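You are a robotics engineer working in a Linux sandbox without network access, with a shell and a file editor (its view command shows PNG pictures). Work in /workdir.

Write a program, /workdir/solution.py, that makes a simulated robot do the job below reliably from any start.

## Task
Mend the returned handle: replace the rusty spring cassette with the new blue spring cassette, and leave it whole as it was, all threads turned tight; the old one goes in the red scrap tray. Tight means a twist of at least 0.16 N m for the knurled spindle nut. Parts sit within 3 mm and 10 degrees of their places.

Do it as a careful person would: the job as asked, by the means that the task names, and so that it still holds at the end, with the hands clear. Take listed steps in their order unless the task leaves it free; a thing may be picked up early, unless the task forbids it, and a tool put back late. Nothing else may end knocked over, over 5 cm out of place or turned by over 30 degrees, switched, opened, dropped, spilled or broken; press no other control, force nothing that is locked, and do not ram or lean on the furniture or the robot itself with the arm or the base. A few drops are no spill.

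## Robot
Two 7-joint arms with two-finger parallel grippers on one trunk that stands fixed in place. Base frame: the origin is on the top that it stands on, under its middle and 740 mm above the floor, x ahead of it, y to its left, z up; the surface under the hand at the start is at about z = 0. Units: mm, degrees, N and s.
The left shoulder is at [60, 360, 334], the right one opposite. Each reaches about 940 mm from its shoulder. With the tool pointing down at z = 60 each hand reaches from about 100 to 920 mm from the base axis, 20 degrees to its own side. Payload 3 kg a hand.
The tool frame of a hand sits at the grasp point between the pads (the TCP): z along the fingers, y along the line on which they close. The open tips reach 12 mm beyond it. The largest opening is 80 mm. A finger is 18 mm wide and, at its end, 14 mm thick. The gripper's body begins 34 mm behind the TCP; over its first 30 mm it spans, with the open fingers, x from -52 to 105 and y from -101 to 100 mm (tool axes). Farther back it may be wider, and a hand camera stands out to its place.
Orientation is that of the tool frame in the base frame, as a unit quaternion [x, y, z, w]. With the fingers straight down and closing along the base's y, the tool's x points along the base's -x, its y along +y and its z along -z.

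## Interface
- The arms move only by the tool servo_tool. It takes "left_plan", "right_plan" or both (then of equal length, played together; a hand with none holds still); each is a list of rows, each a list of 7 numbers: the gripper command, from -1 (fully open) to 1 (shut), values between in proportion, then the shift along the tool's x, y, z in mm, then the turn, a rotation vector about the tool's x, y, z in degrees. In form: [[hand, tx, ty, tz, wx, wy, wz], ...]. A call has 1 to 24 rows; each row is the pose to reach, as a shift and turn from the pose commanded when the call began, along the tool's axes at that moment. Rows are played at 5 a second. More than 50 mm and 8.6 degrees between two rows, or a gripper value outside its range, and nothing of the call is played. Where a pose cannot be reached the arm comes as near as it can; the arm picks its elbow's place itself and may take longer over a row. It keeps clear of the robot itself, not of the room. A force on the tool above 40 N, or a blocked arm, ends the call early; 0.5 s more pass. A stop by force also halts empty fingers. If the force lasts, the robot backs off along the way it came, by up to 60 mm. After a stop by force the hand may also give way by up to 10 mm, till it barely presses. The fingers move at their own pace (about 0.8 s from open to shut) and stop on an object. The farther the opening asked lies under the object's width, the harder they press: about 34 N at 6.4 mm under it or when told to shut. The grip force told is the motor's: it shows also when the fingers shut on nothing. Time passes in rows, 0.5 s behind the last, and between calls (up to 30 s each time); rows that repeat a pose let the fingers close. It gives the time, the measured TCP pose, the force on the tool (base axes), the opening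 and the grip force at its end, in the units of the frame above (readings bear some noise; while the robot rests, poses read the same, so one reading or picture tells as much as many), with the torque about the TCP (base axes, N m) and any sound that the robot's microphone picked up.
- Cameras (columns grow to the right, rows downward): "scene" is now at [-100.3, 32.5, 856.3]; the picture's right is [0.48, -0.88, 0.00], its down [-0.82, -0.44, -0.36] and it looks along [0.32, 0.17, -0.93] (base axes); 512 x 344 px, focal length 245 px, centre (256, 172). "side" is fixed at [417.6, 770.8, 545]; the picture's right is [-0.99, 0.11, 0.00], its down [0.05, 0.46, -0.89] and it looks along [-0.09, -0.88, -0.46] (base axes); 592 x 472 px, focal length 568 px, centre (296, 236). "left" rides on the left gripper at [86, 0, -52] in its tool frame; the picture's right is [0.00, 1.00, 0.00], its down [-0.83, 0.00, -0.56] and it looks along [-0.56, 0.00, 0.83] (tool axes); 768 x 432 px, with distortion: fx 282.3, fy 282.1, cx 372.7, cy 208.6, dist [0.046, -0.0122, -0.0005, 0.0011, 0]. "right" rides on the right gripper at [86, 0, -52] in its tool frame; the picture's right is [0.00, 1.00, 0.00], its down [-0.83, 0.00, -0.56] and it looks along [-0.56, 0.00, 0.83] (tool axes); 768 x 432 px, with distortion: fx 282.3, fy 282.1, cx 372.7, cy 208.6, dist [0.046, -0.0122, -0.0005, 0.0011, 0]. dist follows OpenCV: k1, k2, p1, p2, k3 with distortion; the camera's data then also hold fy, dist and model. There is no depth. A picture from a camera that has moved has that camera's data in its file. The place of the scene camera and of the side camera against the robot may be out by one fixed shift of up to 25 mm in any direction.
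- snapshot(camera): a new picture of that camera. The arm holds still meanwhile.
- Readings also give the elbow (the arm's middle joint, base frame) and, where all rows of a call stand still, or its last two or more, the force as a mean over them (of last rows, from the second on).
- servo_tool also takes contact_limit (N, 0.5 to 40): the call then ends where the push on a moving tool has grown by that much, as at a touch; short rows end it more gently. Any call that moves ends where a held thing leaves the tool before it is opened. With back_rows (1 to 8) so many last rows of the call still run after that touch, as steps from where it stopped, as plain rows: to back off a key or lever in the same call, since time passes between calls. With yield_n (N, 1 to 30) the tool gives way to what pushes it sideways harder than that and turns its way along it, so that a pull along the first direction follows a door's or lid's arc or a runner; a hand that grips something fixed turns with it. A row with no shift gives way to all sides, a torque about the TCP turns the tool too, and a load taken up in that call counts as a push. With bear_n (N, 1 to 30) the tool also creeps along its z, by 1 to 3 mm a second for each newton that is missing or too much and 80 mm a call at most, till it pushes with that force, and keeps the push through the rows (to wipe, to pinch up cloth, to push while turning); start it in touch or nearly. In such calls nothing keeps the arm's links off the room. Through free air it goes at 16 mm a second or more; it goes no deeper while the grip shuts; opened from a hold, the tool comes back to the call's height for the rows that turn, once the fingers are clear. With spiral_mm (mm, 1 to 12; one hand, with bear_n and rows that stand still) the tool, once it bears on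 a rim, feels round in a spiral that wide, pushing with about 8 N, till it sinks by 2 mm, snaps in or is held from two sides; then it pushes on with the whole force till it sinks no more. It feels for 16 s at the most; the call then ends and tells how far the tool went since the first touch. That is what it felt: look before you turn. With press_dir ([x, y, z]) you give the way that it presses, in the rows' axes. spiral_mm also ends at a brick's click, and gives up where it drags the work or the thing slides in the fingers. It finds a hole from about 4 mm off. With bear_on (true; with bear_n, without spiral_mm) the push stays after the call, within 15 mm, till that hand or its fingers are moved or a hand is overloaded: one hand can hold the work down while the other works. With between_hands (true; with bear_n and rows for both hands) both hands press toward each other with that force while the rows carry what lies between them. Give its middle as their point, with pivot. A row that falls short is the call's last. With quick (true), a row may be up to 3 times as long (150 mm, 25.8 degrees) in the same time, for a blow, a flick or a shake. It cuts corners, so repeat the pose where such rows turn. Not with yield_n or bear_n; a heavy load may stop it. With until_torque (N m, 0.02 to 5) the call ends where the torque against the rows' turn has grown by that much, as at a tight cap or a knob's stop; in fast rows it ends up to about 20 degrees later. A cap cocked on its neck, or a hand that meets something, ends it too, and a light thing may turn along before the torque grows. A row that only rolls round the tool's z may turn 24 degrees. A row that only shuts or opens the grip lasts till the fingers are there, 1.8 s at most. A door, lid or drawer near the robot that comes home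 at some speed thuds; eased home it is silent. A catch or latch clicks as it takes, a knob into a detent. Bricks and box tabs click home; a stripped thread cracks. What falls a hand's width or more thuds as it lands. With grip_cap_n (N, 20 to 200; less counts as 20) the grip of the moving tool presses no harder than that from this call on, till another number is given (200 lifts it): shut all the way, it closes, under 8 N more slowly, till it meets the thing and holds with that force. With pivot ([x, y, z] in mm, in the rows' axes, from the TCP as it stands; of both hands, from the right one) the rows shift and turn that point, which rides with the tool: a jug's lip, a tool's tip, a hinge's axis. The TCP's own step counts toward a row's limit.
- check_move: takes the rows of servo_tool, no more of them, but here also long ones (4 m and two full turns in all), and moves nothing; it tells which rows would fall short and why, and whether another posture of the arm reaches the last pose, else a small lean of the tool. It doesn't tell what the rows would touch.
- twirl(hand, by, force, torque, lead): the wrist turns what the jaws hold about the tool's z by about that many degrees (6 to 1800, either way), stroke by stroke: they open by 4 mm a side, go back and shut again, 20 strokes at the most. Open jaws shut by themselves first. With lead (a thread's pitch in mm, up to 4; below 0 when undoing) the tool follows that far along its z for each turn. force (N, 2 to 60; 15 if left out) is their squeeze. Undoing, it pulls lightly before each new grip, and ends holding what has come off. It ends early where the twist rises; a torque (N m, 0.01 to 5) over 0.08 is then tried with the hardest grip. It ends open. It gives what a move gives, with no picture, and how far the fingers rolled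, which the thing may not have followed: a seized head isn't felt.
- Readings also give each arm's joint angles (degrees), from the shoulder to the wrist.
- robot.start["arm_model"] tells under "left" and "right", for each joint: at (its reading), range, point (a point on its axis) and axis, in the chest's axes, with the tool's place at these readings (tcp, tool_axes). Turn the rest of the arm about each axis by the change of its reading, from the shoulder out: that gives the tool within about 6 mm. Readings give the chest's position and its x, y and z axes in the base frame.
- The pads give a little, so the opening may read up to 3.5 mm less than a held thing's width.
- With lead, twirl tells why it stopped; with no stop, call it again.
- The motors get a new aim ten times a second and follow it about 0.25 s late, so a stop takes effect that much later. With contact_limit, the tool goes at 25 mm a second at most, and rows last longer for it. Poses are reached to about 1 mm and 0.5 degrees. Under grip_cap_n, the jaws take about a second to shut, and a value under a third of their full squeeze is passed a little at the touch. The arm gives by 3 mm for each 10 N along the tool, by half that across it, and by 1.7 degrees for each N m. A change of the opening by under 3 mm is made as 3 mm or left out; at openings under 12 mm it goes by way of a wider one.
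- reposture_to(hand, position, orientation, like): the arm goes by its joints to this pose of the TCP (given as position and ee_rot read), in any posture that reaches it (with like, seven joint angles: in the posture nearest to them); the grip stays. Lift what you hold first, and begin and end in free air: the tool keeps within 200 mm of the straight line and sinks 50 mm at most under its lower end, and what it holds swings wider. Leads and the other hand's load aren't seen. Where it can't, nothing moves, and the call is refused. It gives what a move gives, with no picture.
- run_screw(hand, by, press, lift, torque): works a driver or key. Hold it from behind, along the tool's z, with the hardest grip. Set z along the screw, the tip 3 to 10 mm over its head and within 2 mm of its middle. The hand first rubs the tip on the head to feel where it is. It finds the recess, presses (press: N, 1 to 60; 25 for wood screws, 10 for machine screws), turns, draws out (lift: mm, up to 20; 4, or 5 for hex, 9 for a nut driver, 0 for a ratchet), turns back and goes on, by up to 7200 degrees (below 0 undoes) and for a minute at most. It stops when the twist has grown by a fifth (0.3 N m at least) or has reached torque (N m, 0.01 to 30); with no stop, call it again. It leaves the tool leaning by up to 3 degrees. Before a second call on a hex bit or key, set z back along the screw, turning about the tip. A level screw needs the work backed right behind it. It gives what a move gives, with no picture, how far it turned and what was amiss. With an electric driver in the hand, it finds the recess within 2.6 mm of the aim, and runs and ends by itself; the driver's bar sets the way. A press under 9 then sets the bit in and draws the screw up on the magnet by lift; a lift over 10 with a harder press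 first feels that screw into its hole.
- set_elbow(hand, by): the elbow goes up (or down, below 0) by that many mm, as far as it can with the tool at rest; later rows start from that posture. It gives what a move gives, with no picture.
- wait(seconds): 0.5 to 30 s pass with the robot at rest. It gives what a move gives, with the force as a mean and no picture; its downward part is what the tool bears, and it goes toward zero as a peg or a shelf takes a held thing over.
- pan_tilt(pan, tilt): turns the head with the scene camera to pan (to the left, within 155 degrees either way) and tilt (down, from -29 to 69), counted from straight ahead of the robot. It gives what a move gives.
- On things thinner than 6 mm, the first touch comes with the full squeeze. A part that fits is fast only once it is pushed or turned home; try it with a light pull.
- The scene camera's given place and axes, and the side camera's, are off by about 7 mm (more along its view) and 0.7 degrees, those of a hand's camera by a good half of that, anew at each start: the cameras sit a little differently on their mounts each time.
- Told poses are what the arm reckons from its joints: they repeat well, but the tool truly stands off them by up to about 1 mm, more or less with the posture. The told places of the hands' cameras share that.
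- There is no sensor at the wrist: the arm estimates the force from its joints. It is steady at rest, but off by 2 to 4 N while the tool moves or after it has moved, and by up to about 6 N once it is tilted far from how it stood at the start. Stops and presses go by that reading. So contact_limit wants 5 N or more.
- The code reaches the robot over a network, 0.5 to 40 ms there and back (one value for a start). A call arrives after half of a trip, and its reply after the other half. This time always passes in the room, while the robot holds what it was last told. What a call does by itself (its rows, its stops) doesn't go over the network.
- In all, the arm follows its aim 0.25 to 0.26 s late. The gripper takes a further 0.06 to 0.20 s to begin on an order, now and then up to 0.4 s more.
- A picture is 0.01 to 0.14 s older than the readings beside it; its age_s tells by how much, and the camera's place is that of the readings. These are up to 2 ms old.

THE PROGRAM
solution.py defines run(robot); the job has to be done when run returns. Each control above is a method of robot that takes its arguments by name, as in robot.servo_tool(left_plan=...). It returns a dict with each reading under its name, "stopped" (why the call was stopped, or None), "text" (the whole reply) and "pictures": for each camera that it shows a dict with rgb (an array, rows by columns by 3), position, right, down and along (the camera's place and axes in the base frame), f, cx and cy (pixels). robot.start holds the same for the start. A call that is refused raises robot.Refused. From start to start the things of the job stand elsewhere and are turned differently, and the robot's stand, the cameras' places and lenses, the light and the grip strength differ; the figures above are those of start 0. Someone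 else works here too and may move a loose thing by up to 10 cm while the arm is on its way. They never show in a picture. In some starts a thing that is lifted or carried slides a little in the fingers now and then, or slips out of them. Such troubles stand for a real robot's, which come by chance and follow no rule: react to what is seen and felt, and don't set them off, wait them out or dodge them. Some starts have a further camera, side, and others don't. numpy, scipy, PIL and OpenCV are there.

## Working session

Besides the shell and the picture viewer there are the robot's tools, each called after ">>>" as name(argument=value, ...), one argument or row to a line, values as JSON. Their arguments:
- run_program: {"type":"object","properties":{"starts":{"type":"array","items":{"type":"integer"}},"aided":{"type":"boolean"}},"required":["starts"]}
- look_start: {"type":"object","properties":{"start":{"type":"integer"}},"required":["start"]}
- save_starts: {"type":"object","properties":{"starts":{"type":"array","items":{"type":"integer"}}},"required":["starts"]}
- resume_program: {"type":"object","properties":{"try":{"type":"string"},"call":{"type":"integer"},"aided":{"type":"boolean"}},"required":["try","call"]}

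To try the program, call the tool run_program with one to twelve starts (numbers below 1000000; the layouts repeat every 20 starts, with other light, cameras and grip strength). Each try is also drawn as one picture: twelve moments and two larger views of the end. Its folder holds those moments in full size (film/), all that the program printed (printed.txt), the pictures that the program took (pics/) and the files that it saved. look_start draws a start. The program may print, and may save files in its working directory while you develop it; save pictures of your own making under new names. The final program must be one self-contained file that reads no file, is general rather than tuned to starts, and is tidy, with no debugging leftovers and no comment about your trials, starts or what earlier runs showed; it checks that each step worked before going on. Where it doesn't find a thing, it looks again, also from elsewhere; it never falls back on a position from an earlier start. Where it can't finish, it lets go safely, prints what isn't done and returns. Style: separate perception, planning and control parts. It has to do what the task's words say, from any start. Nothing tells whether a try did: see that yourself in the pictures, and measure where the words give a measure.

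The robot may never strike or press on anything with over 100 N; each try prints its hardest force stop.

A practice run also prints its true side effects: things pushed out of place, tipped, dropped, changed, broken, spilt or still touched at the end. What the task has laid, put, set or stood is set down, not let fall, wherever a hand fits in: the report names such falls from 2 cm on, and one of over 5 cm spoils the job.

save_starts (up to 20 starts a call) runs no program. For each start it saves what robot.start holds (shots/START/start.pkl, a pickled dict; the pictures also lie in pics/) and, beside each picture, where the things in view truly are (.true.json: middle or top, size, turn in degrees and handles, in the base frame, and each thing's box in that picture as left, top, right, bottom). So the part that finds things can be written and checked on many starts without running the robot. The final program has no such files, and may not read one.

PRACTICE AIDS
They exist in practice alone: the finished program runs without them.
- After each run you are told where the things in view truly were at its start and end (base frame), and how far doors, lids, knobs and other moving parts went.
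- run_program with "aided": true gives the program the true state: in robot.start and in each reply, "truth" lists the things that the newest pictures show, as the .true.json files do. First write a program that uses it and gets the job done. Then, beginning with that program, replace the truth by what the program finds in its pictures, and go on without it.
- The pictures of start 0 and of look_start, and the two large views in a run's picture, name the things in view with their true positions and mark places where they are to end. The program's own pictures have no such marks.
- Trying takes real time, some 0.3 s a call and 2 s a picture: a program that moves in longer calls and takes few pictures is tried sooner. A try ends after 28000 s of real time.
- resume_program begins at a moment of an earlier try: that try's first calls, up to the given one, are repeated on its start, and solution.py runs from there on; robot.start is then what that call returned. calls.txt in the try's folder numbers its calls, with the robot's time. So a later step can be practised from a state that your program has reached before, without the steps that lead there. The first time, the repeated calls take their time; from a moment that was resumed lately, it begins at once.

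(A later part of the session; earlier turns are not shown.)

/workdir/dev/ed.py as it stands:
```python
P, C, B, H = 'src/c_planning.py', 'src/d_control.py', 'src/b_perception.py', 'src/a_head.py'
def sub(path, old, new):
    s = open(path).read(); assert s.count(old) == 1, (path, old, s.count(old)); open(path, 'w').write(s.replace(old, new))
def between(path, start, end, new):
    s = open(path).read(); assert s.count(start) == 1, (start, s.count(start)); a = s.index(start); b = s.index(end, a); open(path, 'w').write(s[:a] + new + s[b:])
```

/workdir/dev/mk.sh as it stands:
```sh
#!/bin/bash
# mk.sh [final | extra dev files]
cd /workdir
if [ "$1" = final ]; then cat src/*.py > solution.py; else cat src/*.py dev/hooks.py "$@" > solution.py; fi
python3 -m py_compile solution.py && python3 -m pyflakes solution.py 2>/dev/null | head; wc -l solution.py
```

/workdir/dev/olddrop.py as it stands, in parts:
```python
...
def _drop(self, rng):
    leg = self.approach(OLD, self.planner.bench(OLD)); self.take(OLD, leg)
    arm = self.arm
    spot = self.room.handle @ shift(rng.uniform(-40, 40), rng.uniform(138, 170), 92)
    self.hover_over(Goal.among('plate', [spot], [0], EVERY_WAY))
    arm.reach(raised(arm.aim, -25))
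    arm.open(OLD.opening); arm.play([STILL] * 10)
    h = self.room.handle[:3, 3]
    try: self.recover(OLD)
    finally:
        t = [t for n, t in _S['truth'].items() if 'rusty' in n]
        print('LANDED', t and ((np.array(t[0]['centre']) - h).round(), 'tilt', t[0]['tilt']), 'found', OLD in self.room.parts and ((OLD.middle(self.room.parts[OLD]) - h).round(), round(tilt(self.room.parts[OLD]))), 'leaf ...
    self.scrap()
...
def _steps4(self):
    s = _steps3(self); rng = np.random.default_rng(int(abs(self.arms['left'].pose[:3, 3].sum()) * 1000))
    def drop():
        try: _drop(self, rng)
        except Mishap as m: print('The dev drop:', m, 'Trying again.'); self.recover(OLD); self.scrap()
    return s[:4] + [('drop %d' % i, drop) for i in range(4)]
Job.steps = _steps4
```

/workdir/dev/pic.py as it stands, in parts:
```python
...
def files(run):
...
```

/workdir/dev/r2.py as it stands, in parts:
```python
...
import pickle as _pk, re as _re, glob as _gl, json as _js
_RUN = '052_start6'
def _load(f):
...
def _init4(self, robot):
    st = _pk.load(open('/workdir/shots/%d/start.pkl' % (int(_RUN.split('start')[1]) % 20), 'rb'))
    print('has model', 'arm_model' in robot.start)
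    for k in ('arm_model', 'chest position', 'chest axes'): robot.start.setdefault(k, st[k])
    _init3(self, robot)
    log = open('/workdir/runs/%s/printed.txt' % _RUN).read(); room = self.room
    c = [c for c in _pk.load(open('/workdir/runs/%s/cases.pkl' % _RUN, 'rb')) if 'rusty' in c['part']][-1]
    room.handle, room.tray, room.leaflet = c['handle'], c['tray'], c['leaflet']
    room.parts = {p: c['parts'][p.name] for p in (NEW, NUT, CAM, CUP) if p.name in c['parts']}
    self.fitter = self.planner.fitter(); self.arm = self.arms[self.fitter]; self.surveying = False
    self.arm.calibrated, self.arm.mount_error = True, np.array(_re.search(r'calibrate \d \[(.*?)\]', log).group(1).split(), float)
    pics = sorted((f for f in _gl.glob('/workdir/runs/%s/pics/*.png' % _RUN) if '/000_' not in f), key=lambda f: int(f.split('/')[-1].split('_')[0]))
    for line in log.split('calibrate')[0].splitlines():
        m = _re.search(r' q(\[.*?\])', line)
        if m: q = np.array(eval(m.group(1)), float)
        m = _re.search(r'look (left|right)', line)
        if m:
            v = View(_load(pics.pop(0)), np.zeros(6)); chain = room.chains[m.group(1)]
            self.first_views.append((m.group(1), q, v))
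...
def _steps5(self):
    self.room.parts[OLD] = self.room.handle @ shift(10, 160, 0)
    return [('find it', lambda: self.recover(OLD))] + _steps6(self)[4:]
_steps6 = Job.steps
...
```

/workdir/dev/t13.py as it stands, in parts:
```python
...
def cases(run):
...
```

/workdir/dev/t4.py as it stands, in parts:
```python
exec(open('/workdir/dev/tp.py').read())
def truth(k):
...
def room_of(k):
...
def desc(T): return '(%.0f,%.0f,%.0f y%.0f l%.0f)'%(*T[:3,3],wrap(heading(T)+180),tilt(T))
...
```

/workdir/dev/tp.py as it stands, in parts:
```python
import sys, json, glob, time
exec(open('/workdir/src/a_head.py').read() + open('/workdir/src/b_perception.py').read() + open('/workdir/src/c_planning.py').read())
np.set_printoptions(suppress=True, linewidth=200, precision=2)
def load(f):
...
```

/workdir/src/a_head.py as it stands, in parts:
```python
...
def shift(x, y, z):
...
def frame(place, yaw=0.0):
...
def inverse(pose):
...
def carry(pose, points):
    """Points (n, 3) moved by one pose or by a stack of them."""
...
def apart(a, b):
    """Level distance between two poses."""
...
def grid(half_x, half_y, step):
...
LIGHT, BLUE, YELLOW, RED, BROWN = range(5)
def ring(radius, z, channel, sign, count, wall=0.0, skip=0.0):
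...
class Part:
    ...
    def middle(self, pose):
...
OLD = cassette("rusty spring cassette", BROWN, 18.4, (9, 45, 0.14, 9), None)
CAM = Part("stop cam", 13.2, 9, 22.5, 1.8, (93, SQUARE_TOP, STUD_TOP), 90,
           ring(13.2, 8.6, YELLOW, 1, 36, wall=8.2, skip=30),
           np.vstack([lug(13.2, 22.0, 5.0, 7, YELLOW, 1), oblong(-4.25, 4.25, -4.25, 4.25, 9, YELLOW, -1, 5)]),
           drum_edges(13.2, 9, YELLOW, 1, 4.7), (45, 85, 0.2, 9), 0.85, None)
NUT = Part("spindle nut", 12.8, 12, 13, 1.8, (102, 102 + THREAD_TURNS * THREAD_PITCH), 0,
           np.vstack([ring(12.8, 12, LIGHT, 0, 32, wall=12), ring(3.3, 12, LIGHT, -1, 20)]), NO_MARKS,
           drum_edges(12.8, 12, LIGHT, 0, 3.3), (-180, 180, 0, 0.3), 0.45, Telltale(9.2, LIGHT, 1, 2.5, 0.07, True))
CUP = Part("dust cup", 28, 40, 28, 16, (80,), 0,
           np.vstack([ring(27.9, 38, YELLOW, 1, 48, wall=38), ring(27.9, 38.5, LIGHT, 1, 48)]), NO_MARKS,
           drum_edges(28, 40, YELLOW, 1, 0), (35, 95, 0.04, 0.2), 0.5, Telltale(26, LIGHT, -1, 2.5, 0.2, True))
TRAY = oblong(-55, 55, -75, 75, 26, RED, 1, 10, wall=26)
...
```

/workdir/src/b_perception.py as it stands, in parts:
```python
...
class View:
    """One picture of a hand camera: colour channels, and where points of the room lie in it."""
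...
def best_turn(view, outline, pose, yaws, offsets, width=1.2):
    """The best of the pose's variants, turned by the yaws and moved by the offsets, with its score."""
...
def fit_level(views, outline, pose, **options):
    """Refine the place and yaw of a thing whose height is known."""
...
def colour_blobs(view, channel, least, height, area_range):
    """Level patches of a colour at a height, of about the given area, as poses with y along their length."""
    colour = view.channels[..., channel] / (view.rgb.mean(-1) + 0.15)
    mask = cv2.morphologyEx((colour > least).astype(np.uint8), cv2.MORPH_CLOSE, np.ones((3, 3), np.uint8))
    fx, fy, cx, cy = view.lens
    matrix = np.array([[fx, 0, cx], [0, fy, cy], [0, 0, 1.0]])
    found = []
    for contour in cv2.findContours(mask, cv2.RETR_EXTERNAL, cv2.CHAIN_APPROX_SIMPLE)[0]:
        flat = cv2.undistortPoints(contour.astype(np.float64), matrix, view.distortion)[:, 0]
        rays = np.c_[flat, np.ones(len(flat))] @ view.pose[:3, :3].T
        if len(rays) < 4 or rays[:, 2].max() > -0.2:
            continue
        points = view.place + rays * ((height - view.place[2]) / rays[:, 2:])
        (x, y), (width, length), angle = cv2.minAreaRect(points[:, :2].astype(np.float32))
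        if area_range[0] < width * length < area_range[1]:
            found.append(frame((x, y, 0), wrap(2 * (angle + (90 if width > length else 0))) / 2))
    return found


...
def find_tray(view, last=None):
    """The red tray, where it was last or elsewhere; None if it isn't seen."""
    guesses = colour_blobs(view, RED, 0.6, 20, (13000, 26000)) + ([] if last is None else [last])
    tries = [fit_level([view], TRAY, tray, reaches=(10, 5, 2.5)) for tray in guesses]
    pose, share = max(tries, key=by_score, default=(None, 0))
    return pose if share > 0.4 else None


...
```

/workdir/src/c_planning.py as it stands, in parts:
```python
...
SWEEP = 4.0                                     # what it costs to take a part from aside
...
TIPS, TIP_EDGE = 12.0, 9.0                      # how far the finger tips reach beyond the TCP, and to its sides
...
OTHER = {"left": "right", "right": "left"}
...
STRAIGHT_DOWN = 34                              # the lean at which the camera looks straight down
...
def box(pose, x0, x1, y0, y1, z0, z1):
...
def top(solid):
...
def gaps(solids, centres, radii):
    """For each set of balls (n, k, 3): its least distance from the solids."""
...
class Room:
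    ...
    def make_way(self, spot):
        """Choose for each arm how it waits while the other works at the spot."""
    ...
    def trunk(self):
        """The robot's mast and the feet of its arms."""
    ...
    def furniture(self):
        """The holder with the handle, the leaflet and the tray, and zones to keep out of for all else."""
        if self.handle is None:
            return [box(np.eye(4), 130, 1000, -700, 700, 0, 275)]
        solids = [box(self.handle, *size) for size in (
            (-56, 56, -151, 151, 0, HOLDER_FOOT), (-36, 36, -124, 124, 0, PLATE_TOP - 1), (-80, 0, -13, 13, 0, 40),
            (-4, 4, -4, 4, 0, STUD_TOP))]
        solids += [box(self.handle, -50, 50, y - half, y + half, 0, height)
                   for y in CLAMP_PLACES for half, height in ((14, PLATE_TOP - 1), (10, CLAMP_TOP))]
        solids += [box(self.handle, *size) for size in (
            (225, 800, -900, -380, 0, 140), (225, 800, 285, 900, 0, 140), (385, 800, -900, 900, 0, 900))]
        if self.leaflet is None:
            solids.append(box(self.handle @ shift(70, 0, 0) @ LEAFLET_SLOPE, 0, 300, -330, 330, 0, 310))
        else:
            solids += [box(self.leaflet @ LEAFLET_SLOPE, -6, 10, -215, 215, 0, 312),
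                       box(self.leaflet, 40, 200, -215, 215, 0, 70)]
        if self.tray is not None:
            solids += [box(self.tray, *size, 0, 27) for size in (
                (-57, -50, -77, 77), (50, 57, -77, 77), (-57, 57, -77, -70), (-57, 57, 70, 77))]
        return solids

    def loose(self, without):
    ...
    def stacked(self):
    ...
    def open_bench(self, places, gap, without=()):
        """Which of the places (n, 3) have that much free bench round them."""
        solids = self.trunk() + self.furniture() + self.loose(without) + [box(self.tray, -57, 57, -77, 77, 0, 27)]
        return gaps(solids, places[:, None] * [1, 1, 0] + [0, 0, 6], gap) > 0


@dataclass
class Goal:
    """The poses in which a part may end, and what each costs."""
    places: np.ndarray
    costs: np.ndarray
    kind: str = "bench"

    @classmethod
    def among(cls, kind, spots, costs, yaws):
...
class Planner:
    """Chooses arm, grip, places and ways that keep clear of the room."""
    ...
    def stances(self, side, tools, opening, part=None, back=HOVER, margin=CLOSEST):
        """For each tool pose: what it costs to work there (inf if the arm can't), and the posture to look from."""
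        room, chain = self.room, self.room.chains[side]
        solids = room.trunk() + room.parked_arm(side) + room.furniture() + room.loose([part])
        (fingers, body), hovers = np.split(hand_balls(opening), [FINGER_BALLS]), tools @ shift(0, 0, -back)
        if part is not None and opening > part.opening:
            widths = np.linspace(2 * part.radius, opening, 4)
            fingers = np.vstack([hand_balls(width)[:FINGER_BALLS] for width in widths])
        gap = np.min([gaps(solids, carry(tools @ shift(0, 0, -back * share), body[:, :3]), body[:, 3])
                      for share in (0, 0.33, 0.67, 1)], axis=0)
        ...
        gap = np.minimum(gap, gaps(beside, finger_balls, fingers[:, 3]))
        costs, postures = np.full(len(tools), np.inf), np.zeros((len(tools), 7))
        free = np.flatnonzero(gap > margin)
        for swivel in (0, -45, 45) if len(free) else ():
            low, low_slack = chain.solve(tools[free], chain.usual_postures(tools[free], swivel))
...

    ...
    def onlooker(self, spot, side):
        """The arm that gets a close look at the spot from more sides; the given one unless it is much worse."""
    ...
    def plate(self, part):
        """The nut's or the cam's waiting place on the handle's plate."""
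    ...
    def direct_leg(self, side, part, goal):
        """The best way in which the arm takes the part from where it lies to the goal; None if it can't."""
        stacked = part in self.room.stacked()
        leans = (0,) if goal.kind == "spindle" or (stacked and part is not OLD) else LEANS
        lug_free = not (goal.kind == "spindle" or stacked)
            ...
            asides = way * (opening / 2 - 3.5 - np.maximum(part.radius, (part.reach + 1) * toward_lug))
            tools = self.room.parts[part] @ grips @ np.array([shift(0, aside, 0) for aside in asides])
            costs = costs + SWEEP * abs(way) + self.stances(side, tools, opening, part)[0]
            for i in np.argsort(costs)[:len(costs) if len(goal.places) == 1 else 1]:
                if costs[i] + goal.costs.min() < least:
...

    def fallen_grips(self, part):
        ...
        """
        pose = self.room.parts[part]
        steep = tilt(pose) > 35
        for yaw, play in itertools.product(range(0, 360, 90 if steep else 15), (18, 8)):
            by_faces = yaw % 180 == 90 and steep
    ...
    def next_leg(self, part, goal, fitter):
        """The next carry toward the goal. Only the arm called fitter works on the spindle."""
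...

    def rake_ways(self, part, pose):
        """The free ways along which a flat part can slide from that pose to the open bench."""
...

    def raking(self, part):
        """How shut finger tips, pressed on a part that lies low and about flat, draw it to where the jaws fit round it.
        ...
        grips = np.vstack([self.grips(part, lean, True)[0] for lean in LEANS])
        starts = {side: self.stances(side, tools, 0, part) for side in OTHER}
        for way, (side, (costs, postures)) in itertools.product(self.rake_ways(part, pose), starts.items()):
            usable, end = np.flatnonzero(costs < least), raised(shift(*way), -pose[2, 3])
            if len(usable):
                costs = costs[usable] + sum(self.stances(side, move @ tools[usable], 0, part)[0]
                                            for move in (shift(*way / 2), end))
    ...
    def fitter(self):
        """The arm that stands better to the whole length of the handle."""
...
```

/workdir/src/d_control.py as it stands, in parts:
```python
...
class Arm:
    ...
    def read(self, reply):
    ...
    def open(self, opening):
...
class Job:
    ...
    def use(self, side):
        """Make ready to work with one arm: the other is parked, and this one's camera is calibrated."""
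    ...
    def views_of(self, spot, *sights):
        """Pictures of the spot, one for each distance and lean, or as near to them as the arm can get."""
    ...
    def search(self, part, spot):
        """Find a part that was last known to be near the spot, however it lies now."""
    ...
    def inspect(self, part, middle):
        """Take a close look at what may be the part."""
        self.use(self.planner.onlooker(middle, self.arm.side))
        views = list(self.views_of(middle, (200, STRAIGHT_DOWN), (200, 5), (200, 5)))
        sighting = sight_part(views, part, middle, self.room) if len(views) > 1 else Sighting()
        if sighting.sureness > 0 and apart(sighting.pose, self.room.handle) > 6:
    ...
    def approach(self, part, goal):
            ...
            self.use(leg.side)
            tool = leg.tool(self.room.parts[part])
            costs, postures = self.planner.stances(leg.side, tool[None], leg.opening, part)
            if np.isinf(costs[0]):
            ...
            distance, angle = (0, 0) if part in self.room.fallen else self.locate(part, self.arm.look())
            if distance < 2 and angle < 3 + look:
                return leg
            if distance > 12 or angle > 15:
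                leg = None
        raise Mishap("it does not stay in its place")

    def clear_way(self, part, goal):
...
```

```bash
cd /workdir && python3 - <<'EOF'
exec(open('dev/ed.py').read())
# A: the part's own way
sub(P, '''        return gaps(solids, places[:, None] * [1, 1, 0] + [0, 0, 6], gap) > 0
''', '''        return gaps(solids, places[:, None] * [1, 1, 0] + [0, 0, 6], gap) > 0

    def can_slide(self, part, pose, ways):
        """Along which of the ways (n, 3) a flat part can slide from that pose without pushing anything."""
        here, free = part.middle(pose)[None, None], np.ones(len(ways), bool)
        paths = here + np.linspace(0, 1, 8)[:, None] * ways[:, None]
        for solid in self.trunk() + self.furniture() + self.loose([part]):
            if top(solid) > pose[2, 3] + 2:
                free &= gaps([solid], paths, part.radius) > np.minimum(gaps([solid], here, part.radius), 0) - 1.5
        return free
''')
sub(P, '''            tools = self.room.parts[part] @ grips @ np.array([shift(0, aside, 0) for aside in asides])
            costs = costs + SWEEP * abs(way) + self.stances(side, tools, opening, part)[0]
''', '''            tools = pose @ grips @ np.array([shift(0, aside, 0) for aside in asides])
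            costs = costs + SWEEP * abs(way) + self.stances(side, tools, opening, part)[0]
            costs[~self.room.can_slide(part, pose, asides[:, None] * tools[:, :3, 1])] = np.inf
''')
sub(P, '''        stacked = part in self.room.stacked()
        leans''', '''        pose, stacked = self.room.parts[part], part in self.room.stacked()
        leans''')
between(P, "    def rake_ways(self, part, pose):", "    def raking(self, part):", "")
sub(P, '''        starts = {side: self.stances(side, tools, 0, part) for side in OTHER}
        for way, (side, (costs, postures)) in itertools.product(self.rake_ways(part, pose), starts.items()):
''', '''        starts = {side: self.stances(side, tools, 0, part) for side in OTHER}
        ways = np.vstack([ring(length, 0, LIGHT, 0, 12)[:, :3] for length in (35, 70, 105, 140)])
        ways = ways[self.room.can_slide(part, pose, ways) & self.room.open_bench(pose[:3, 3] + ways, part.reach, [part])]
        for way, (side, (costs, postures)) in itertools.product(ways, starts.items()):
''')
# B: the tray is found anew in a close look
sub(C, '''        """Take a close look at what may be the part."""
        self.use(self.planner.onlooker(middle, self.arm.side))
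        views = list(self.views_of(middle, (200, STRAIGHT_DOWN), (200, 5), (200, 5)))
''', '''        """Take a close look at what may be the part, and at the tray if that is next to it."""
        self.use(self.planner.onlooker(middle, self.arm.side))
        views = list(self.views_of(middle, (200, STRAIGHT_DOWN), (200, 5), (200, 5)))
        if views and apart(shift(*middle), self.room.tray) < 140:
            tray = find_tray(views[0], self.room.tray)
            self.room.tray = self.room.tray if tray is None else tray
''')
# C: a hidden lug
sub(C, '''            tool = leg.tool(self.room.parts[part])
            costs, postures''', '''            pose = self.room.parts[part]
            tool = leg.tool(pose)
            costs, postures''')
sub(C, '''            if distance < 2 and angle < 3 + look:
                return leg
''', '''            if distance < 2 and angle < 3 + look:
                return leg
            if distance < 2 and look > 1 and leg.goal.kind != "spindle":        # its lug may be hidden from here
                self.room.parts[part] = pose
                return leg
''')
EOF
awk 'length>120' src/*.py; grep -n "def raking" -A 32 src/c_planning.py
```

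```text
        ways = ways[self.room.can_slide(part, pose, ways) & self.room.open_bench(pose[:3, 3] + ways, part.reach, [part])]
553:    def raking(self, part):
554-        """How shut finger tips, pressed on a part that lies low and about flat, draw it to where the jaws fit round it.
555-
556-        Returns the arm, its tool pose, the posture from which it goes there, and the way; None if they can't.
557-        """
558-        lie, best, least = self.room.parts[part], None, np.inf
559-        pose = frame(part.middle(lie) - [0, 0, part.height / 2], heading(lie))
560-        if tilt(lie) > 30 or pose[2, 3] > HOLDER_FOOT + 2:
561-            return None
562-        tools = np.array([frame(pose[:3, 3], yaw) @ tool_pose((share * part.radius, 0, part.height), 0, lean)
563-                          @ shift(TIP_EDGE * np.sign(lean), 0, -TIPS)
564-                          for yaw in EVERY_WAY for lean in range(0, 46, 5) for share in (0.3, 0.6)])
565-        grips = np.vstack([self.grips(part, lean, True)[0] for lean in LEANS])
566-        starts = {side: self.stances(side, tools, 0, part) for side in OTHER}
567-        ways = np.vstack([ring(length, 0, LIGHT, 0, 12)[:, :3] for length in (35, 70, 105, 140)])
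568-        ways = ways[self.room.can_slide(part, pose, ways) & self.room.open_bench(pose[:3, 3] + ways, part.reach, [part])]
569-        for way, (side, (costs, postures)) in itertools.product(ways, starts.items()):
570-            usable, end = np.flatnonzero(costs < least), raised(shift(*way), -pose[2, 3])
571-            if len(usable):
572-                costs = costs[usable] + sum(self.stances(side, move @ tools[usable], 0, part)[0]
573-                                            for move in (shift(*way / 2), end))
574-                onward = self.stances(side, end @ pose @ grips, part.opening, part)[0].min()
575-                cost = costs.min() + onward + np.linalg.norm(way) / 20
576-                if cost < least:
577-                    best, least = (side, tools[usable[costs.argmin()]], postures[usable[costs.argmin()]], way), cost
578-        return best
579-
580-    def meeting(self, giver, part, grip):
581-        """How the giver passes an upside down part to the other hand, in the air and with the jaws crossed.
582-
583-        Returns the new grip, and for each arm its tool pose and the posture from which it goes there.
584-        """
585-        toward_giver = np.sign(self.room.chains[giver].shoulder[1])
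```

```bash
cd /workdir && python3 - <<'EOF'
exec(open('dev/ed.py').read())
between(P, "        lie, best, least = self.room.parts[part], None, np.inf", "        pose = frame(part.middle(lie)", "        room, lie, best, least = self.room, self.room.parts[part], None, np.inf\n")
sub(P, "ways[self.room.can_slide(part, pose, ways) & self.room.open_bench(", "ways[room.can_slide(part, pose, ways) & room.open_bench(")
EOF
awk 'length>120' src/*.py; export OMP_NUM_THREADS=1
sed 's#/workdir/src/#/workdir/bak/src_050/#g' dev/tp.py > /tmp/tp_old.py; sed "s#/workdir/dev/tp.py#/tmp/tp_old.py#" dev/t4.py > /tmp/t4_old.py
(timeout 570 python3 dev/t4.py $(seq 0 19) > /tmp/new.txt 2>&1 & timeout 570 python3 /tmp/t4_old.py $(seq 0 19) > /tmp/old.txt 2>&1; wait); wc -l /tmp/new.txt /tmp/old.txt; diff <(sed -E 's/ [0-9.]+s$//' /tmp/old.txt) <(sed -E 's/ [0-9.]+s$//' /tmp/new.txt) | cut -c1-200; grep -c NONE /tmp/new.txt; grep -E "\) -?[1-9][0-9]* ->" /tmp/new.txt | cut -c1-120
```

```text
  115 /tmp/new.txt
  115 /tmp/old.txt
  230 total
0
   blue  left  10.9 (198,-268,17 y-119 l10) 18 -> (99,-121,17 y65 l10) [ 71.  32.   5. 114.   9.  27. -52.] [  53.   23.
   blue  left  13.7 (122,42,18 y-12 l20) 18 -> (262,-278,18 y50 l20) [ 65.   2.   6. 159.  32.  33.  30.] [ 57.  36.  13
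```

```bash
cd /workdir && sed -i -e "s/052_start6/054_start24/" -e "s/+ _steps6(self)\[4:\]/+ _steps6(self)[4:5]/" dev/r2.py && python3 - <<'EOF'
s=open('/workdir/dev/r2.py').read()
s=s.replace("self.arm = self.arms[self.fitter]; self.surveying = False","self.arm = self.arms[self.fitter]; self.surveying = False; print('fitter', self.fitter)")
s=s.replace("    self.room.parts[OLD] = self.room.handle @ shift(10, 160, 0)\n","    self.room.parts[OLD] = self.room.handle @ shift(10, 160, 0); self.arm = min(self.arms.values(), key=lambda a: np.linalg.norm(a.pose[:2, 3] - self.room.handle[:2, 3])); self.room.make_way(self.room.parts[OLD][:3, 3])\n")
open('/workdir/dev/r2.py','w').write(s)
EOF
dev/mk.sh dev/r2.py
```

```text
2180 solution.py
```

>>> resume_program(
  try="054_start24",
  call=308,
  aided=true,
)

```text
start 24: the program ran to its end; ended at 804 s after 48 calls; force stops 0; side effects: none; picture: runs/055_start24/film.png
truly, at the start (base frame, mm): blue spring cassette middle [351.0, -225.0, 7.0], turned 161.0 degrees; dust cup middle [300.0, -20.0, 100.0], turned -90.0 degrees; red scrap tray top [290.0, 260.0, 4.0], turned -90.0 degrees; handle leaflet middle [537.0, -37.0, 133.0], turned -91.0 degrees; returns carton middle [620.0, 410.0, 65.0], turned -88.0 degrees; red scrap tray middle [290.0, 260.0, 13.0], turned -90.0 degrees; foam block middle [870.0, 340.0, 130.0]; test bin middle [620.0, -500.0, 38.0], turned -93.0 degrees
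truly, at the end (base frame, mm): blue spring cassette middle [351.0, -225.0, 7.0], turned 161.0 degrees; stop cam middle [301.0, -73.0, 85.0], turned -91.0 degrees; knurled spindle nut middle [299.0, 33.0, 86.0], turned -13.0 degrees; dust cup middle [139.0, -80.0, 20.0], turned -141.0 degrees; rusty spring cassette middle [290.0, 262.0, 11.0], turned 55.0 degrees; red scrap tray top [290.0, 261.0, 4.0], turned -90.0 degrees
................................................................................................................................................................................................................................................................................................................................................................................................................................................................................................................................................................................................................................................................................................................................................................................................................................................................................................................................................................................................................................................................................................................................................................................................................................................................................................................................................................................................................................................................................................................................................................................................................................................................................................................................................................................................................................................................................................................................................................................................................................................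...................................................................................................................................................................................................................................................................................................................................................................................................................................................................................................................................................
```

>>> resume_program(
  try="054_start24",
  call=322,
  aided=true,
)

```text
start 24: the program ran to its end; ended at 822 s after 31 calls; force stops 0; side effects: spring scrap was pushed out of place; picture: runs/056_start24/film.png
truly, at the start (base frame, mm): blue spring cassette middle [351.0, -225.0, 7.0], turned 161.0 degrees; dust cup middle [300.0, -20.0, 100.0], turned -90.0 degrees; red scrap tray top [290.0, 260.0, 4.0], turned -90.0 degrees; handle leaflet middle [537.0, -37.0, 133.0], turned -91.0 degrees; returns carton middle [620.0, 410.0, 65.0], turned -88.0 degrees; red scrap tray middle [290.0, 260.0, 13.0], turned -90.0 degrees; foam block middle [870.0, 340.0, 130.0]; test bin middle [620.0, -500.0, 38.0], turned -93.0 degrees
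truly, at the end (base frame, mm): blue spring cassette middle [351.0, -225.0, 7.0], turned 161.0 degrees; stop cam middle [301.0, -73.0, 85.0], turned -91.0 degrees; knurled spindle nut middle [299.0, 33.0, 86.0], turned -13.0 degrees; dust cup middle [139.0, -80.0, 20.0], turned -141.0 degrees; rusty spring cassette middle [299.0, 151.0, 7.0], turned 101.0 degrees; red scrap tray top [326.0, 248.0, 4.0], turned -128.0 degrees
...............................................................................................................................................................................................................................................................................................................................................................................................................................................................................................................................................................................................................................................................................................................................................................................................................................................................................................................................................................................................................................................................................................................................................................................................................................................................................................................................................................................................................................................................................................................................................................................................................................................................................................................................................................................................................................................................................................................................................................................................................................................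....................................................................................................................................................................................................................................................................................................................................................................................................................................................................................................................................................
```

```bash
cd /workdir && for r in 055 056; do echo == $r; grep -E "find_tray|leg |Trying|Stopped|Done|Traceback|Error|calibrate" runs/${r}_start24/printed.txt | cut -c1-170; done
```

```text
== 055
  calibrate 5 [ 4.96  3.45 -2.17 -0.22 -0.2   0.19] (300.2 -19.6 0.0 y0.6 t0.0) -> (300.1 -19.4 0.0 y-0.6 t0.0) share 0.79
  find_tray (290.8 261.3 0.0 y-0.8 t0.0)
Done: find it
  leg rusty spr ('right', '(276.3 163.4 15.5 y-84.4 t0.0)', 'aside 0', 'direct', 'cost 6.8') 11.8s
  find_tray (289.4 261.1 0.0 y-0.7 t0.0)
  find_tray (289.7 261.2 0.0 y-0.7 t0.0)
Done: put the rusty cassette in the scrap tray
== 056
  calibrate 5 [ 4.91  3.53 -2.39 -0.2  -0.19 -0.26] (300.2 -19.6 0.0 y0.6 t0.0) -> (300.3 -19.2 0.0 y-0.2 t0.0) share 0.78
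  find_tray (314.0 231.1 0.0 y-38.0 t0.0)
Done: find it
  leg rusty spr None 13.7s
  leg rusty spr None 13.5s
  leg rusty spr None 13.5s
Stopped: no arm can carry the rusty spring cassette to its place. Not done: put the rusty cassette in the scrap tray.
```

```bash
cd /workdir && cat > dev/t67.py <<'EOF'
# the tray in all pictures of some hooks runs, without a last pose: old and new way
import sys,re; sys.path.insert(0,'/workdir/dev')
exec(open('/workdir/dev/tp.py').read()); from pic import files
def new(view,last=None):
    guesses = [best_turn(view, TRAY, blob, [0.0], grid(26, 26, 2), 3.0)[0] for blob in colour_blobs(view, RED, 0.6, 20, (13000, 26000))]
    tries = [fit_level([view], TRAY, tray, reaches=(10, 5, 2.5)) for tray in guesses]
    return max(tries, key=by_score, default=(None, 0))
def old(view):
    tries = [fit_level([view], TRAY, tray, reaches=(10, 5, 2.5)) for tray in colour_blobs(view, RED, 0.6, 20, (13000, 26000))]
    return max(tries, key=by_score, default=(None, 0))
rows=[]
for run,true in (('056_start24',(326,248)),('055_start24',(290,260)),('054_start21',(290,260)),('054_start27',(290,260)),('054_start33',(290,160)),('054_start34',(240,310)),('052_start17',(240,260)),('052_start6',(290,260))):
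    L=open('runs/'+run+'/printed.txt').read().splitlines(); F=files(run); me={}
    for l in L:
        m=re.search(r'calibrate \d \[(.*?)\]',l)
        if m: me[side]=np.array(m.group(1).split(),float)
        m=re.search(r'#(\d+) look (left|right)',l)
        if m:
            n,side=int(m.group(1)),m.group(2); v=View(load(F[n]),me.get(side,np.zeros(6)))
            (p,s),(q,t)=old(v),new(v)
            if max(s,t)>.4: rows.append((run,n,round(v.place[2]),side in me,round(s,2),round(np.linalg.norm(p[:2,3]-true),1),round(t,2),round(np.linalg.norm(q[:2,3]-true),1)))
print(len(rows),'views; old wrong',sum(r[4]>.4 and r[5]>8 for r in rows),'new wrong',sum(r[6]>.4 and r[7]>8 for r in rows),'old none',sum(r[4]<=.4 for r in rows),'new none',sum(r[6]<=.4 for r in rows))
for r in rows:
    if r[6]<=.4 or r[7]>(5 if r[3] else 9): print(r)
print('old wrong shares',sorted(r[4] for r in rows if r[4]>.4 and r[5]>8))
print('new right shares',np.percentile([r[6] for r in rows if r[7]<5],[0,5,25,50]))
EOF
OMP_NUM_THREADS=1 timeout 570 python3 dev/t67.py | sed 's/np.float64//g'
```

```text
423 views; old wrong 29 new wrong 38 old none 54 new none 1
('056_start24', 10, 233, False, 0.3, (3.9), 0.47, (15.0))
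('056_start24', 12, 233, False, 0.42, (10.8), 0.42, (10.4))
('055_start24', 11, 233, False, 0.5, (6.8), 0.25, (3.0))
('055_start24', 42, 120, True, 0.5, (1.2), 0.55, (8.2))
('054_start21', 25, 234, False, 0.5, (12.9), 0.5, (24.4))
('054_start21', 121, 225, True, 0.75, (0.8), 0.75, (17.3))
('054_start21', 192, 225, True, 0.75, (1.0), 0.75, (18.0))
('054_start21', 272, 225, True, 0.75, (1.1), 0.75, (17.7))
('054_start27', 129, 234, False, 0.5, (5.2), 0.42, (15.1))
('054_start27', 131, 233, False, 0.5, (11.8), 0.5, (11.8))
('054_start27', 222, 208, True, 0.7, (5.4), 0.7, (5.4))
('054_start27', 667, 235, True, 0.75, (3.0), 0.75, (16.1))
('054_start27', 692, 172, True, 0.28, (17.5), 0.45, (18.5))
('054_start33', 26, 234, False, 0.0, (22.6), 0.45, (21.6))
('054_start33', 122, 231, True, 0.0, (28.2), 0.45, (26.9))
('054_start33', 172, 231, True, 0.0, (29.2), 0.45, (27.1))
('054_start33', 223, 232, True, 0.0, (29.4), 0.45, (26.8))
('054_start33', 296, 232, True, 0.0, (30.0), 0.42, (27.4))
('054_start33', 360, 231, True, 0.0, (28.9), 0.45, (26.7))
('054_start33', 613, 183, True, 0.55, (0.4), 0.57, (7.1))
('054_start33', 623, 164, True, 0.25, (19.1), 0.45, (26.6))
('054_start33', 699, 231, True, 0.0, (29.5), 0.45, (27.0))
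('054_start33', 769, 231, True, 0.0, (28.8), 0.45, (27.1))
('054_start33', 843, 231, True, 0.0, (29.4), 0.45, (27.0))
('054_start33', 871, 163, True, 0.25, (19.2), 0.45, (27.0))
('054_start34', 21, 236, True, 0.35, (3.2), 0.42, (15.4))
('054_start34', 80, 231, False, 0.5, (31.4), 0.5, (31.4))
('054_start34', 83, 231, False, 0.07, (33.4), 0.42, (10.0))
('054_start34', 89, 231, False, 0.5, (14.7), 0.5, (14.6))
('054_start34', 94, 276, True, 0.75, (6.0), 0.75, (5.9))
('054_start34', 281, 235, True, 0.75, (8.6), 0.75, (8.6))
('054_start34', 299, 459, True, 0.75, (5.2), 0.75, (5.2))
('054_start34', 346, 223, True, 0.75, (6.9), 0.75, (7.0))
('054_start34', 361, 282, True, 0.5, (4.9), 0.5, (7.8))
('054_start34', 403, 203, True, 0.57, (5.6), 0.57, (5.6))
('054_start34', 559, 167, True, 0.0, (29.9), 0.45, (28.9))
('054_start34', 617, 223, True, 0.75, (7.7), 0.75, (7.8))
('054_start34', 619, 222, True, 0.78, (7.2), 0.78, (7.5))
('054_start34', 629, 371, True, 0.7, (6.5), 0.7, (6.5))
('054_start34', 661, 222, True, 0.75, (6.7), 0.75, (7.0))
('054_start34', 673, 233, True, 0.75, (5.8), 0.75, (5.8))
('054_start34', 856, 245, True, 0.4, (10.5), 0.5, (5.2))
('052_start17', 34, 235, True, 0.4, (2.5), 0.47, (17.5))
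('052_start17', 140, 232, False, 0.45, (4.1), 0.45, (10.3))
('052_start17', 142, 233, False, 0.55, (8.4), 0.47, (10.0))
('052_start17', 155, 116, True, 0.33, (6.7), 0.45, (6.4))
('052_start17', 247, 205, True, 0.28, (9.0), 0.47, (5.7))
('052_start17', 321, 116, True, 0.33, (22.0), 0.42, (5.9))
('052_start6', 7, 430, False, 0.75, (9.3), 0.75, (9.3))
('052_start6', 91, 280, False, 0.5, (10.5), 0.5, (10.5))
old wrong shares [0.42, 0.42, 0.42, 0.42, 0.42, 0.42, 0.45, 0.45, 0.47, 0.47, 0.47, 0.5, 0.5, 0.5, 0.5, 0.5, 0.5, 0.5, 0.5, 0.5, 0.55, 0.55, 0.57, 0.6, 0.62, 0.7, 0.7, 0.75, 0.75]
new right shares [0.25 0.5  0.53 0.7 ]
```

```bash
cd /workdir && python3 - <<'EOF'
import glob,re,numpy as np
n=0;errs=[]
for f in sorted(glob.glob('runs/0[2-5]*/printed.txt')):
    t=np.array([[float(x) for x in m] for m in re.findall(r'find_tray \((\S+) (\S+) \S+ y(\S+) ',open(f).read())])
    if len(t)>1:
        n+=1; d=np.linalg.norm(t[1:,:2]-t[0,:2],axis=1); errs.append(d.max())
        if d.max()>14: print(f.split('/')[1],t.round().astype(int).tolist()[:6])
print(n,np.percentile(errs,[50,90,99]))
EOF
```

```text
035_start46 [[295, 247, 0], [289, 261, 0], [291, 260, 0], [291, 260, 0]]
036_start46 [[294, 247, 0], [290, 260, 0], [291, 260, 0], [291, 260, 0]]
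036_start75 [[244, 318, 0], [232, 311, 0], [236, 311, 0], [240, 310, 0]]
038_start90 [[194, 250, 0], [189, 261, -1], [189, 262, -1], [180, 262, -1], [189, 261, -1]]
039_start115 [[238, 294, 0], [239, 311, 0], [239, 310, 0]]
039_start94 [[244, 296, 1], [238, 311, 0], [238, 311, 0]]
039_start96 [[279, 372, 0], [287, 360, 0], [289, 362, 0]]
043_start124 [[290, 246, 0], [290, 260, 0], [290, 261, 0]]
043_start135 [[244, 296, 0], [231, 310, 0], [239, 308, 0]]
049_start172 [[289, 248, 0], [301, 259, 1], [291, 260, 1]]
049_start177 [[246, 246, -1], [236, 259, 0], [239, 259, 0]]
052_start10 [[182, 256, -1], [191, 258, 0], [190, 261, 0], [191, 264, 2], [191, 266, 2], [191, 267, 2]]
102 [ 6.09302017 14.27081237 18.21273909]
```

```bash
cd /workdir && python3 - <<'EOF'
exec(open('dev/ed.py').read())
sub(B, "guesses = colour_blobs(view, RED, 0.6, 20, (13000, 26000)) + ([] if last is None else [last])", "guesses = ([] if last is None else [last]) + colour_blobs(view, RED, 0.6, 20, (13000, 26000))")
EOF
cat > dev/t68.py <<'EOF'
# the tray in the first close view of each inspection near it, from the survey's estimate
import sys,re; sys.path.insert(0,'/workdir/dev')
exec(open('/workdir/dev/tp.py').read()); from pic import files
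errs=[]
for d in sorted(glob.glob('runs/0[345]*')):
    run=d[5:]
    try: C=pickle.load(open(d+'/cases.pkl','rb')); F=files(run); k=int(run.split('start')[1])%20
    except Exception: continue
    T=[t for f in glob.glob('shots/%d/pics/*.true.json'%k) for t in json.load(open(f))['things'] if t['name']=='red scrap tray'][0]; true=np.array((T.get('top') or T['centre'])[:2])
    for c in C:
        if c.get('close') and c.get('tray') is not None and c['places'] is not None and len(c['places']) and np.linalg.norm(c['places'].mean(0)[:2]-c['tray'][:2,3])<140 and c['views'][0][0] in F:
            n,me=c['views'][0]; p=find_tray(View(load(F[n]),me),c['tray'])
            e=(run,n,round(float(np.linalg.norm(c['tray'][:2,3]-true)),1),None if p is None else round(float(np.linalg.norm(p[:2,3]-true)),1)); errs.append(e)
print(len(errs),'before',np.percentile([e[2] for e in errs],[50,90,100]),'after',np.percentile([e[3] for e in errs if e[3] is not None],[50,90,100]),'none',sum(e[3] is None for e in errs))
print([e for e in errs if e[3] is not None and e[3]>4 and not (e[0]=='054_start24' and e[1]>315) and not e[0].startswith('056')])
EOF
OMP_NUM_THREADS=1 timeout 570 python3 dev/t68.py
```

```text
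Traceback (most recent call last):
  File "/workdir/dev/t68.py", line 11, in <module>
    if c.get('close') and c.get('tray') is not None and c['places'] is not None and len(c['places']) and np.linalg.norm(c['places'].mean(0)[:2]-c['tray'][:2,3])<140 and c['views'][0][0] in F:
                                                        ~^^^^^^^^^^
KeyError: 'places'
```

```bash
cd /workdir && sed -i "s/c\['places'\] is not None/c.get('places') is not None/" dev/t68.py && OMP_NUM_THREADS=1 timeout 570 python3 dev/t68.py
```

```text
50 before [ 3.3   9.47 14.1 ] after [ 2.1  36.75 37.9 ] none 4
[('043_start120', 135, 2.6, 6.7), ('052_start10', 170, 1.2, 4.2), ('052_start10', 177, 1.2, 4.2), ('052_start10', 200, 1.2, 5.6), ('052_start10', 301, 6.3, 5.1), ('052_start10', 313, 6.3, 9.2), ('052_start10', 401, 6.7, 7.5), ('052_start2', 281, 0.5, 5.3), ('054_start29', 288, 11.1, 7.1)]
```

```bash
cd /workdir && cat > dev/t69.py <<'EOF'
# parts that lie against the tray's wall: does the chosen grip straddle it?
import sys; sys.path.insert(0,'/workdir/dev')
exec(open('/workdir/dev/t4.py').read().split("if __name__")[0])
rng=np.random.default_rng(3); part=OLD; bad=none=0; N=int(sys.argv[1])
for i in range(N):
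    k=int(rng.integers(20)); st,room=room_of(k); P=Planner(room); fit=P.fitter()
    room.parts[CUP]=shift(140,-160,0); room.parts[NUT]=P.plate(NUT).places[0]; room.parts[CAM]=P.plate(CAM).places[0]
    inside=rng.random()<.3; e=rng.uniform(0,2)
    spot=(rng.uniform(-30,30),-72+18.7+e,4) if inside else (rng.uniform(-50,50),-75-18.7-e,0) if rng.random()<.7 else (-55-18.7-e,rng.uniform(-70,70),0)
    room.parts[part]=pose=room.tray@frame(spot,rng.uniform(0,360)); room.make_way(pose[:3,3]); leg=P.next_leg(part,P.tray(OLD),fit)
    if leg is None: none+=1; print(k,np.round(spot),'none; rake',bool(P.raking(part))); continue
    tips=carry(inverse(room.tray)@leg.tool(pose),np.array([[0,s*leg.opening/2,10] for s in (-1,1)])); ins=(np.abs(tips[:,:2])<(53,73)).all(1)
    if ins[0]!=ins[1]: bad+=1; print(k,np.round(spot),'STRADDLES',desc(leg.tool(pose)),flush=True)
print(N,'straddling',bad,'none',none)
EOF
export OMP_NUM_THREADS=1; timeout 280 python3 dev/t69.py 24
python3 - <<'EOF'
exec(open('dev/ed.py').read())
sub(P, '''        if self.tray is not None:
            solids += [box(self.tray, *size, 0, 27) for size in (
                (-57, -50, -77, 77), (50, 57, -77, 77), (-57, 57, -77, -70), (-57, 57, 70, 77))]
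        return solids
''', '''        return solids + self.tray_walls()

    def tray_walls(self):
        sizes = (-57, -50, -77, 77), (50, 57, -77, 77), (-57, 57, -77, -70), (-57, 57, 70, 77)
        return [] if self.tray is None else [box(self.tray, *size, 0, 27) for size in sizes]
''')
sub(P, '''        costs, postures = np.full(len(tools), np.inf), np.zeros((len(tools), 7))
        free = np.flatnonzero(gap > margin)
''', '''        between_tips = carry(tools, np.linspace([0, -opening / 2, TIPS], [0, opening / 2, TIPS], 15))
        costs, postures = np.full(len(tools), np.inf), np.zeros((len(tools), 7))
        free = np.flatnonzero((gap > margin) & (gaps(room.tray_walls(), between_tips, 0) > 0))
''')
EOF
echo after; timeout 280 python3 dev/t69.py 24
```

```text
16 [  5. -52.   4.] none; rake False
7 [ 12. -52.   4.] none; rake False
0 [-75.  53.   0.] none; rake False
5 [ 15. -53.   4.] none; rake False
1 [ -0. -53.   4.] none; rake False
24 straddling 0 none 5
after
16 [  5. -52.   4.] none; rake False
7 [ 12. -52.   4.] none; rake False
0 [-75.  53.   0.] none; rake False
5 [ 15. -53.   4.] none; rake False
1 [ -0. -53.   4.] none; rake False
24 straddling 0 none 5
```

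```bash
cd /workdir && export OMP_NUM_THREADS=1; (timeout 570 python3 dev/t4.py $(seq 0 9) > /tmp/n1.txt 2>&1 & timeout 570 python3 dev/t4.py $(seq 10 19) > /tmp/n2.txt 2>&1; wait); cat /tmp/n1.txt /tmp/n2.txt > /tmp/new.txt; diff <(sed -E 's/ [0-9.]+s$//' /tmp/old.txt) <(sed -E 's/ [0-9.]+s$//' /tmp/new.txt) | cut -c1-200; wc -l /tmp/new.txt; awk 'length>120' src/*.py
sed -i 's/rng.uniform(-40, 40), rng.uniform(138, 170), 92/rng.uniform(-45, 30), rng.uniform(160, 195), 92/; s/for i in range(4)\]/for i in range(3)]/' dev/olddrop.py; python3 - <<'EOF'
s=open('/workdir/dev/olddrop.py').read()
s=s.replace("    return s[:4] + [","    return s[:5] + [")
open('/workdir/dev/olddrop.py','w').write(s)
EOF
dev/mk.sh dev/olddrop.py
```

```text
115 /tmp/new.txt
2173 solution.py
```

>>> run_program(
  starts=[44,41,47,48,53,59],
  aided=true,
)

```text
start 44: the program ran to its end; ended at 614 s after 246 calls; force stops 0; side effects: none; picture: runs/057_start44/film.png
truly, at the start (base frame, mm): blue spring cassette middle [351.0, -225.0, 7.0], turned 161.0 degrees; dust cup middle [300.0, -20.0, 100.0], turned -90.0 degrees; red scrap tray top [290.0, 260.0, 4.0], turned -90.0 degrees; handle leaflet middle [537.0, -37.0, 133.0], turned -91.0 degrees; returns carton middle [620.0, 410.0, 65.0], turned -88.0 degrees; foam block middle [870.0, 340.0, 130.0]; test bin middle [620.0, -500.0, 38.0], turned -93.0 degrees; foam block middle [970.0, 340.0, 130.0]
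truly, at the end (base frame, mm): blue spring cassette middle [351.0, -225.0, 7.0], turned 161.0 degrees; stop cam middle [301.0, -74.0, 85.0], turned -90.0 degrees; knurled spindle nut middle [299.0, 33.0, 86.0], turned 168.0 degrees; dust cup middle [141.0, -81.0, 20.0], turned -90.0 degrees; rusty spring cassette middle [289.0, 262.0, 11.0], turned 148.0 degrees; red scrap tray top [290.0, 260.0, 4.0], turned -90.0 degrees
................................................................................................................................................................................................................................................................................................................................................................................................................................................................................................................................................................................................................................................................................................................................................................................................................................................................................................................................................................................................................................................................................................................................................................................................................................................................................................................................................................................................................................................................................................................................................................................................................................................................................................................................................................................................................................................................................................................................................................................................................................................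...................................................................................................................................................................................................................................................................................................................................................................................................................................................................................................................................................

start 41: the program ran to its end; ended at 567 s after 221 calls; force stops 0; side effects: none; picture: runs/057_start41/film.png
truly, at the start (base frame, mm): blue spring cassette middle [358.0, -275.0, 7.0], turned -49.0 degrees; dust cup middle [300.0, -20.0, 100.0], turned -90.0 degrees; red scrap tray top [290.0, 260.0, 4.0], turned -90.0 degrees; handle leaflet middle [539.0, 37.0, 133.0], turned -80.0 degrees; test bin middle [620.0, -500.0, 38.0], turned -93.0 degrees; returns carton middle [620.0, 410.0, 65.0], turned -88.0 degrees; red scrap tray middle [290.0, 260.0, 13.0], turned -90.0 degrees
truly, at the end (base frame, mm): blue spring cassette middle [358.0, -275.0, 7.0], turned -49.0 degrees; stop cam middle [301.0, -74.0, 85.0], turned -89.0 degrees; knurled spindle nut middle [302.0, 34.0, 86.0], turned 176.0 degrees; dust cup middle [140.0, -80.0, 20.0], turned -121.0 degrees; rusty spring cassette middle [290.0, 260.0, 11.0], turned -89.0 degrees; red scrap tray top [290.0, 260.0, 4.0], turned -90.0 degrees
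................................................................................................................................................................................................................................................................................................................................................................................................................................................................................................................................................................................................................................................................................................................................................................................................................................................................................................................................................................................................................................................................................................................................................................................................................................................................................................................................................................................................................................................................................................................................................................................................................................................................................................................................................................................................................................................................................................................................................................................................................................................................................................................................................................................................................................................................................................................................................................................................................................................................................................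...................................................................................................

start 47: the program ran to its end; ended at 625 s after 262 calls; force stops 0; side effects: none; picture: runs/057_start47/film.png
truly, at the start (base frame, mm): blue spring cassette middle [293.0, -276.0, 7.0], turned -120.0 degrees; dust cup middle [300.0, -20.0, 100.0], turned -90.0 degrees; red scrap tray top [290.0, 260.0, 4.0], turned -90.0 degrees; handle leaflet middle [520.0, 1.0, 133.0], turned -94.0 degrees; returns carton middle [620.0, 410.0, 65.0], turned -88.0 degrees; foam block middle [870.0, 340.0, 130.0]
truly, at the end (base frame, mm): blue spring cassette middle [293.0, -276.0, 7.0], turned -120.0 degrees; stop cam middle [300.0, -74.0, 85.0], turned -89.0 degrees; knurled spindle nut middle [301.0, 34.0, 86.0], turned 161.0 degrees; dust cup middle [140.0, -80.0, 20.0], turned -90.0 degrees; rusty spring cassette middle [287.0, 260.0, 11.0], turned 180.0 degrees; red scrap tray top [290.0, 260.0, 4.0], turned -90.0 degrees
.........................................................................................................................................................................................................................................................................................................................................................................................................................................................................................................................................................................................................................................................................................................................................................................................................................................................................................................................................................................................................................................................................................................................................................................................................................................................................................................................................................................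..........................................................................................................................................................................................................................................................................................................................................................................................................................................................................................................................................................................................................................................................................................................................................................................................................................................................................................................................................................................................................................................................................................................................................................................................................................

start 48: the program ran to its end; ended at 602 s after 235 calls; force stops 0; side effects: none; picture: runs/057_start48/film.png
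truly, at the start (base frame, mm): blue spring cassette middle [362.0, -179.0, 7.0], turned 12.0 degrees; dust cup middle [250.0, -70.0, 100.0], turned -90.0 degrees; red scrap tray top [240.0, 210.0, 4.0], turned -90.0 degrees; handle leaflet middle [561.0, -152.0, 133.0], turned -89.0 degrees; foam block middle [820.0, 290.0, 130.0]; returns carton middle [570.0, 360.0, 65.0], turned -88.0 degrees; foam block middle [920.0, 290.0, 130.0]; test bin middle [570.0, -550.0, 38.0], turned -93.0 degrees
truly, at the end (base frame, mm): blue spring cassette middle [362.0, -179.0, 7.0], turned 12.0 degrees; stop cam middle [251.0, -124.0, 85.0], turned -89.0 degrees; knurled spindle nut middle [249.0, -16.0, 86.0], turned 151.0 degrees; dust cup middle [100.0, -160.0, 20.0], turned -121.0 degrees; rusty spring cassette middle [242.0, 212.0, 11.0], turned 34.0 degrees; red scrap tray top [240.0, 211.0, 4.0], turned -90.0 degrees; test bin middle [570.0, -550.0, 38.0], turned -93.0 degrees
.....................................................................................................................................................................................................................................................................................................................................................................................................................................................................................................................................................................................................................................................................................................................................................................................................................................................................................................................................................................................................................................................................................................................................................................................................................................................................................................................................................................................................................................................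..............................................................................................................................................................................................................................................................................................................................................................................................................................................................................................................................................................................................................................................................................................................................................................................................................................................................................................................................................................................................................................................................................................................................................

start 53: the program ran to its end; ended at 847 s after 381 calls; force stops 0; side effects: none; picture: runs/057_start53/film.png
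truly, at the start (base frame, mm): blue spring cassette middle [133.0, -135.0, 7.0], turned -4.0 degrees; dust cup middle [300.0, -120.0, 100.0], turned -90.0 degrees; red scrap tray top [290.0, 160.0, 4.0], turned -90.0 degrees; handle leaflet middle [582.0, -152.0, 133.0], turned -96.0 degrees; test bin middle [620.0, -600.0, 38.0], turned -93.0 degrees; returns carton middle [620.0, 310.0, 65.0], turned -88.0 degrees; red scrap tray middle [290.0, 160.0, 13.0], turned -90.0 degrees
truly, at the end (base frame, mm): blue spring cassette middle [133.0, -135.0, 7.0], turned -4.0 degrees; stop cam middle [301.0, -174.0, 85.0], turned -91.0 degrees; knurled spindle nut middle [299.0, -67.0, 86.0], turned 148.0 degrees; dust cup middle [421.0, -39.0, 20.0], turned -91.0 degrees; rusty spring cassette middle [291.0, 161.0, 11.0], turned 31.0 degrees; red scrap tray top [290.0, 161.0, 4.0], turned -90.0 degrees; test bin middle [620.0, -600.0, 38.0], turned -93.0 degrees
......................................................................................................................................................................................................................................................................................................................................................................................................................................................................................................................................................................................................................................................................................................................................................................................................................................................................................................................................................................................................................................................................................................................................................................................................................................................................................................................................................................................................................................................................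.............................................................................................................................................................................................................................................................................................................................................................................................................................................................................................................................................................................................................................................................................................................................................................................................................................................................................................................................................................................................................................................................................................................................

start 59: the program ran to its end; ended at 650 s after 288 calls; force stops 0; side effects: none; picture: runs/057_start59/film.png
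truly, at the start (base frame, mm): blue spring cassette middle [182.0, -147.0, 7.0], turned 120.0 degrees; dust cup middle [300.0, 30.0, 100.0], turned -90.0 degrees; red scrap tray top [290.0, 310.0, 4.0], turned -90.0 degrees; handle leaflet middle [501.0, -48.0, 133.0], turned -103.0 degrees; returns carton middle [620.0, 460.0, 65.0], turned -88.0 degrees; red scrap tray middle [290.0, 310.0, 13.0], turned -90.0 degrees; open lock box middle [1000.0, 70.0, 155.0], turned 90.0 degrees; test bin middle [620.0, -450.0, 38.0], turned -93.0 degrees
truly, at the end (base frame, mm): blue spring cassette middle [182.0, -147.0, 7.0], turned 120.0 degrees; stop cam middle [299.0, -24.0, 85.0], turned -90.0 degrees; knurled spindle nut middle [300.0, 85.0, 86.0], turned -175.0 degrees; dust cup middle [140.0, 120.0, 20.0], turned -60.0 degrees; rusty spring cassette middle [287.0, 312.0, 11.0], turned 155.0 degrees; red scrap tray top [290.0, 310.0, 4.0], turned -90.0 degrees
..................................................................................................................................................................................................................................................................................................................................................................................................................................................................................................................................................................................................................................................................................................................................................................................................................................................................................................................................................................................................................................................................................................................................................................................................................................................................................................................................................................................................................................................................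.................................................................................................................................................................................................................................................................................................................................................................................................................................................................................................................................................................................................................................................................................................................................................................................................................................................................................................................................................................................................................................................................................................................................
```

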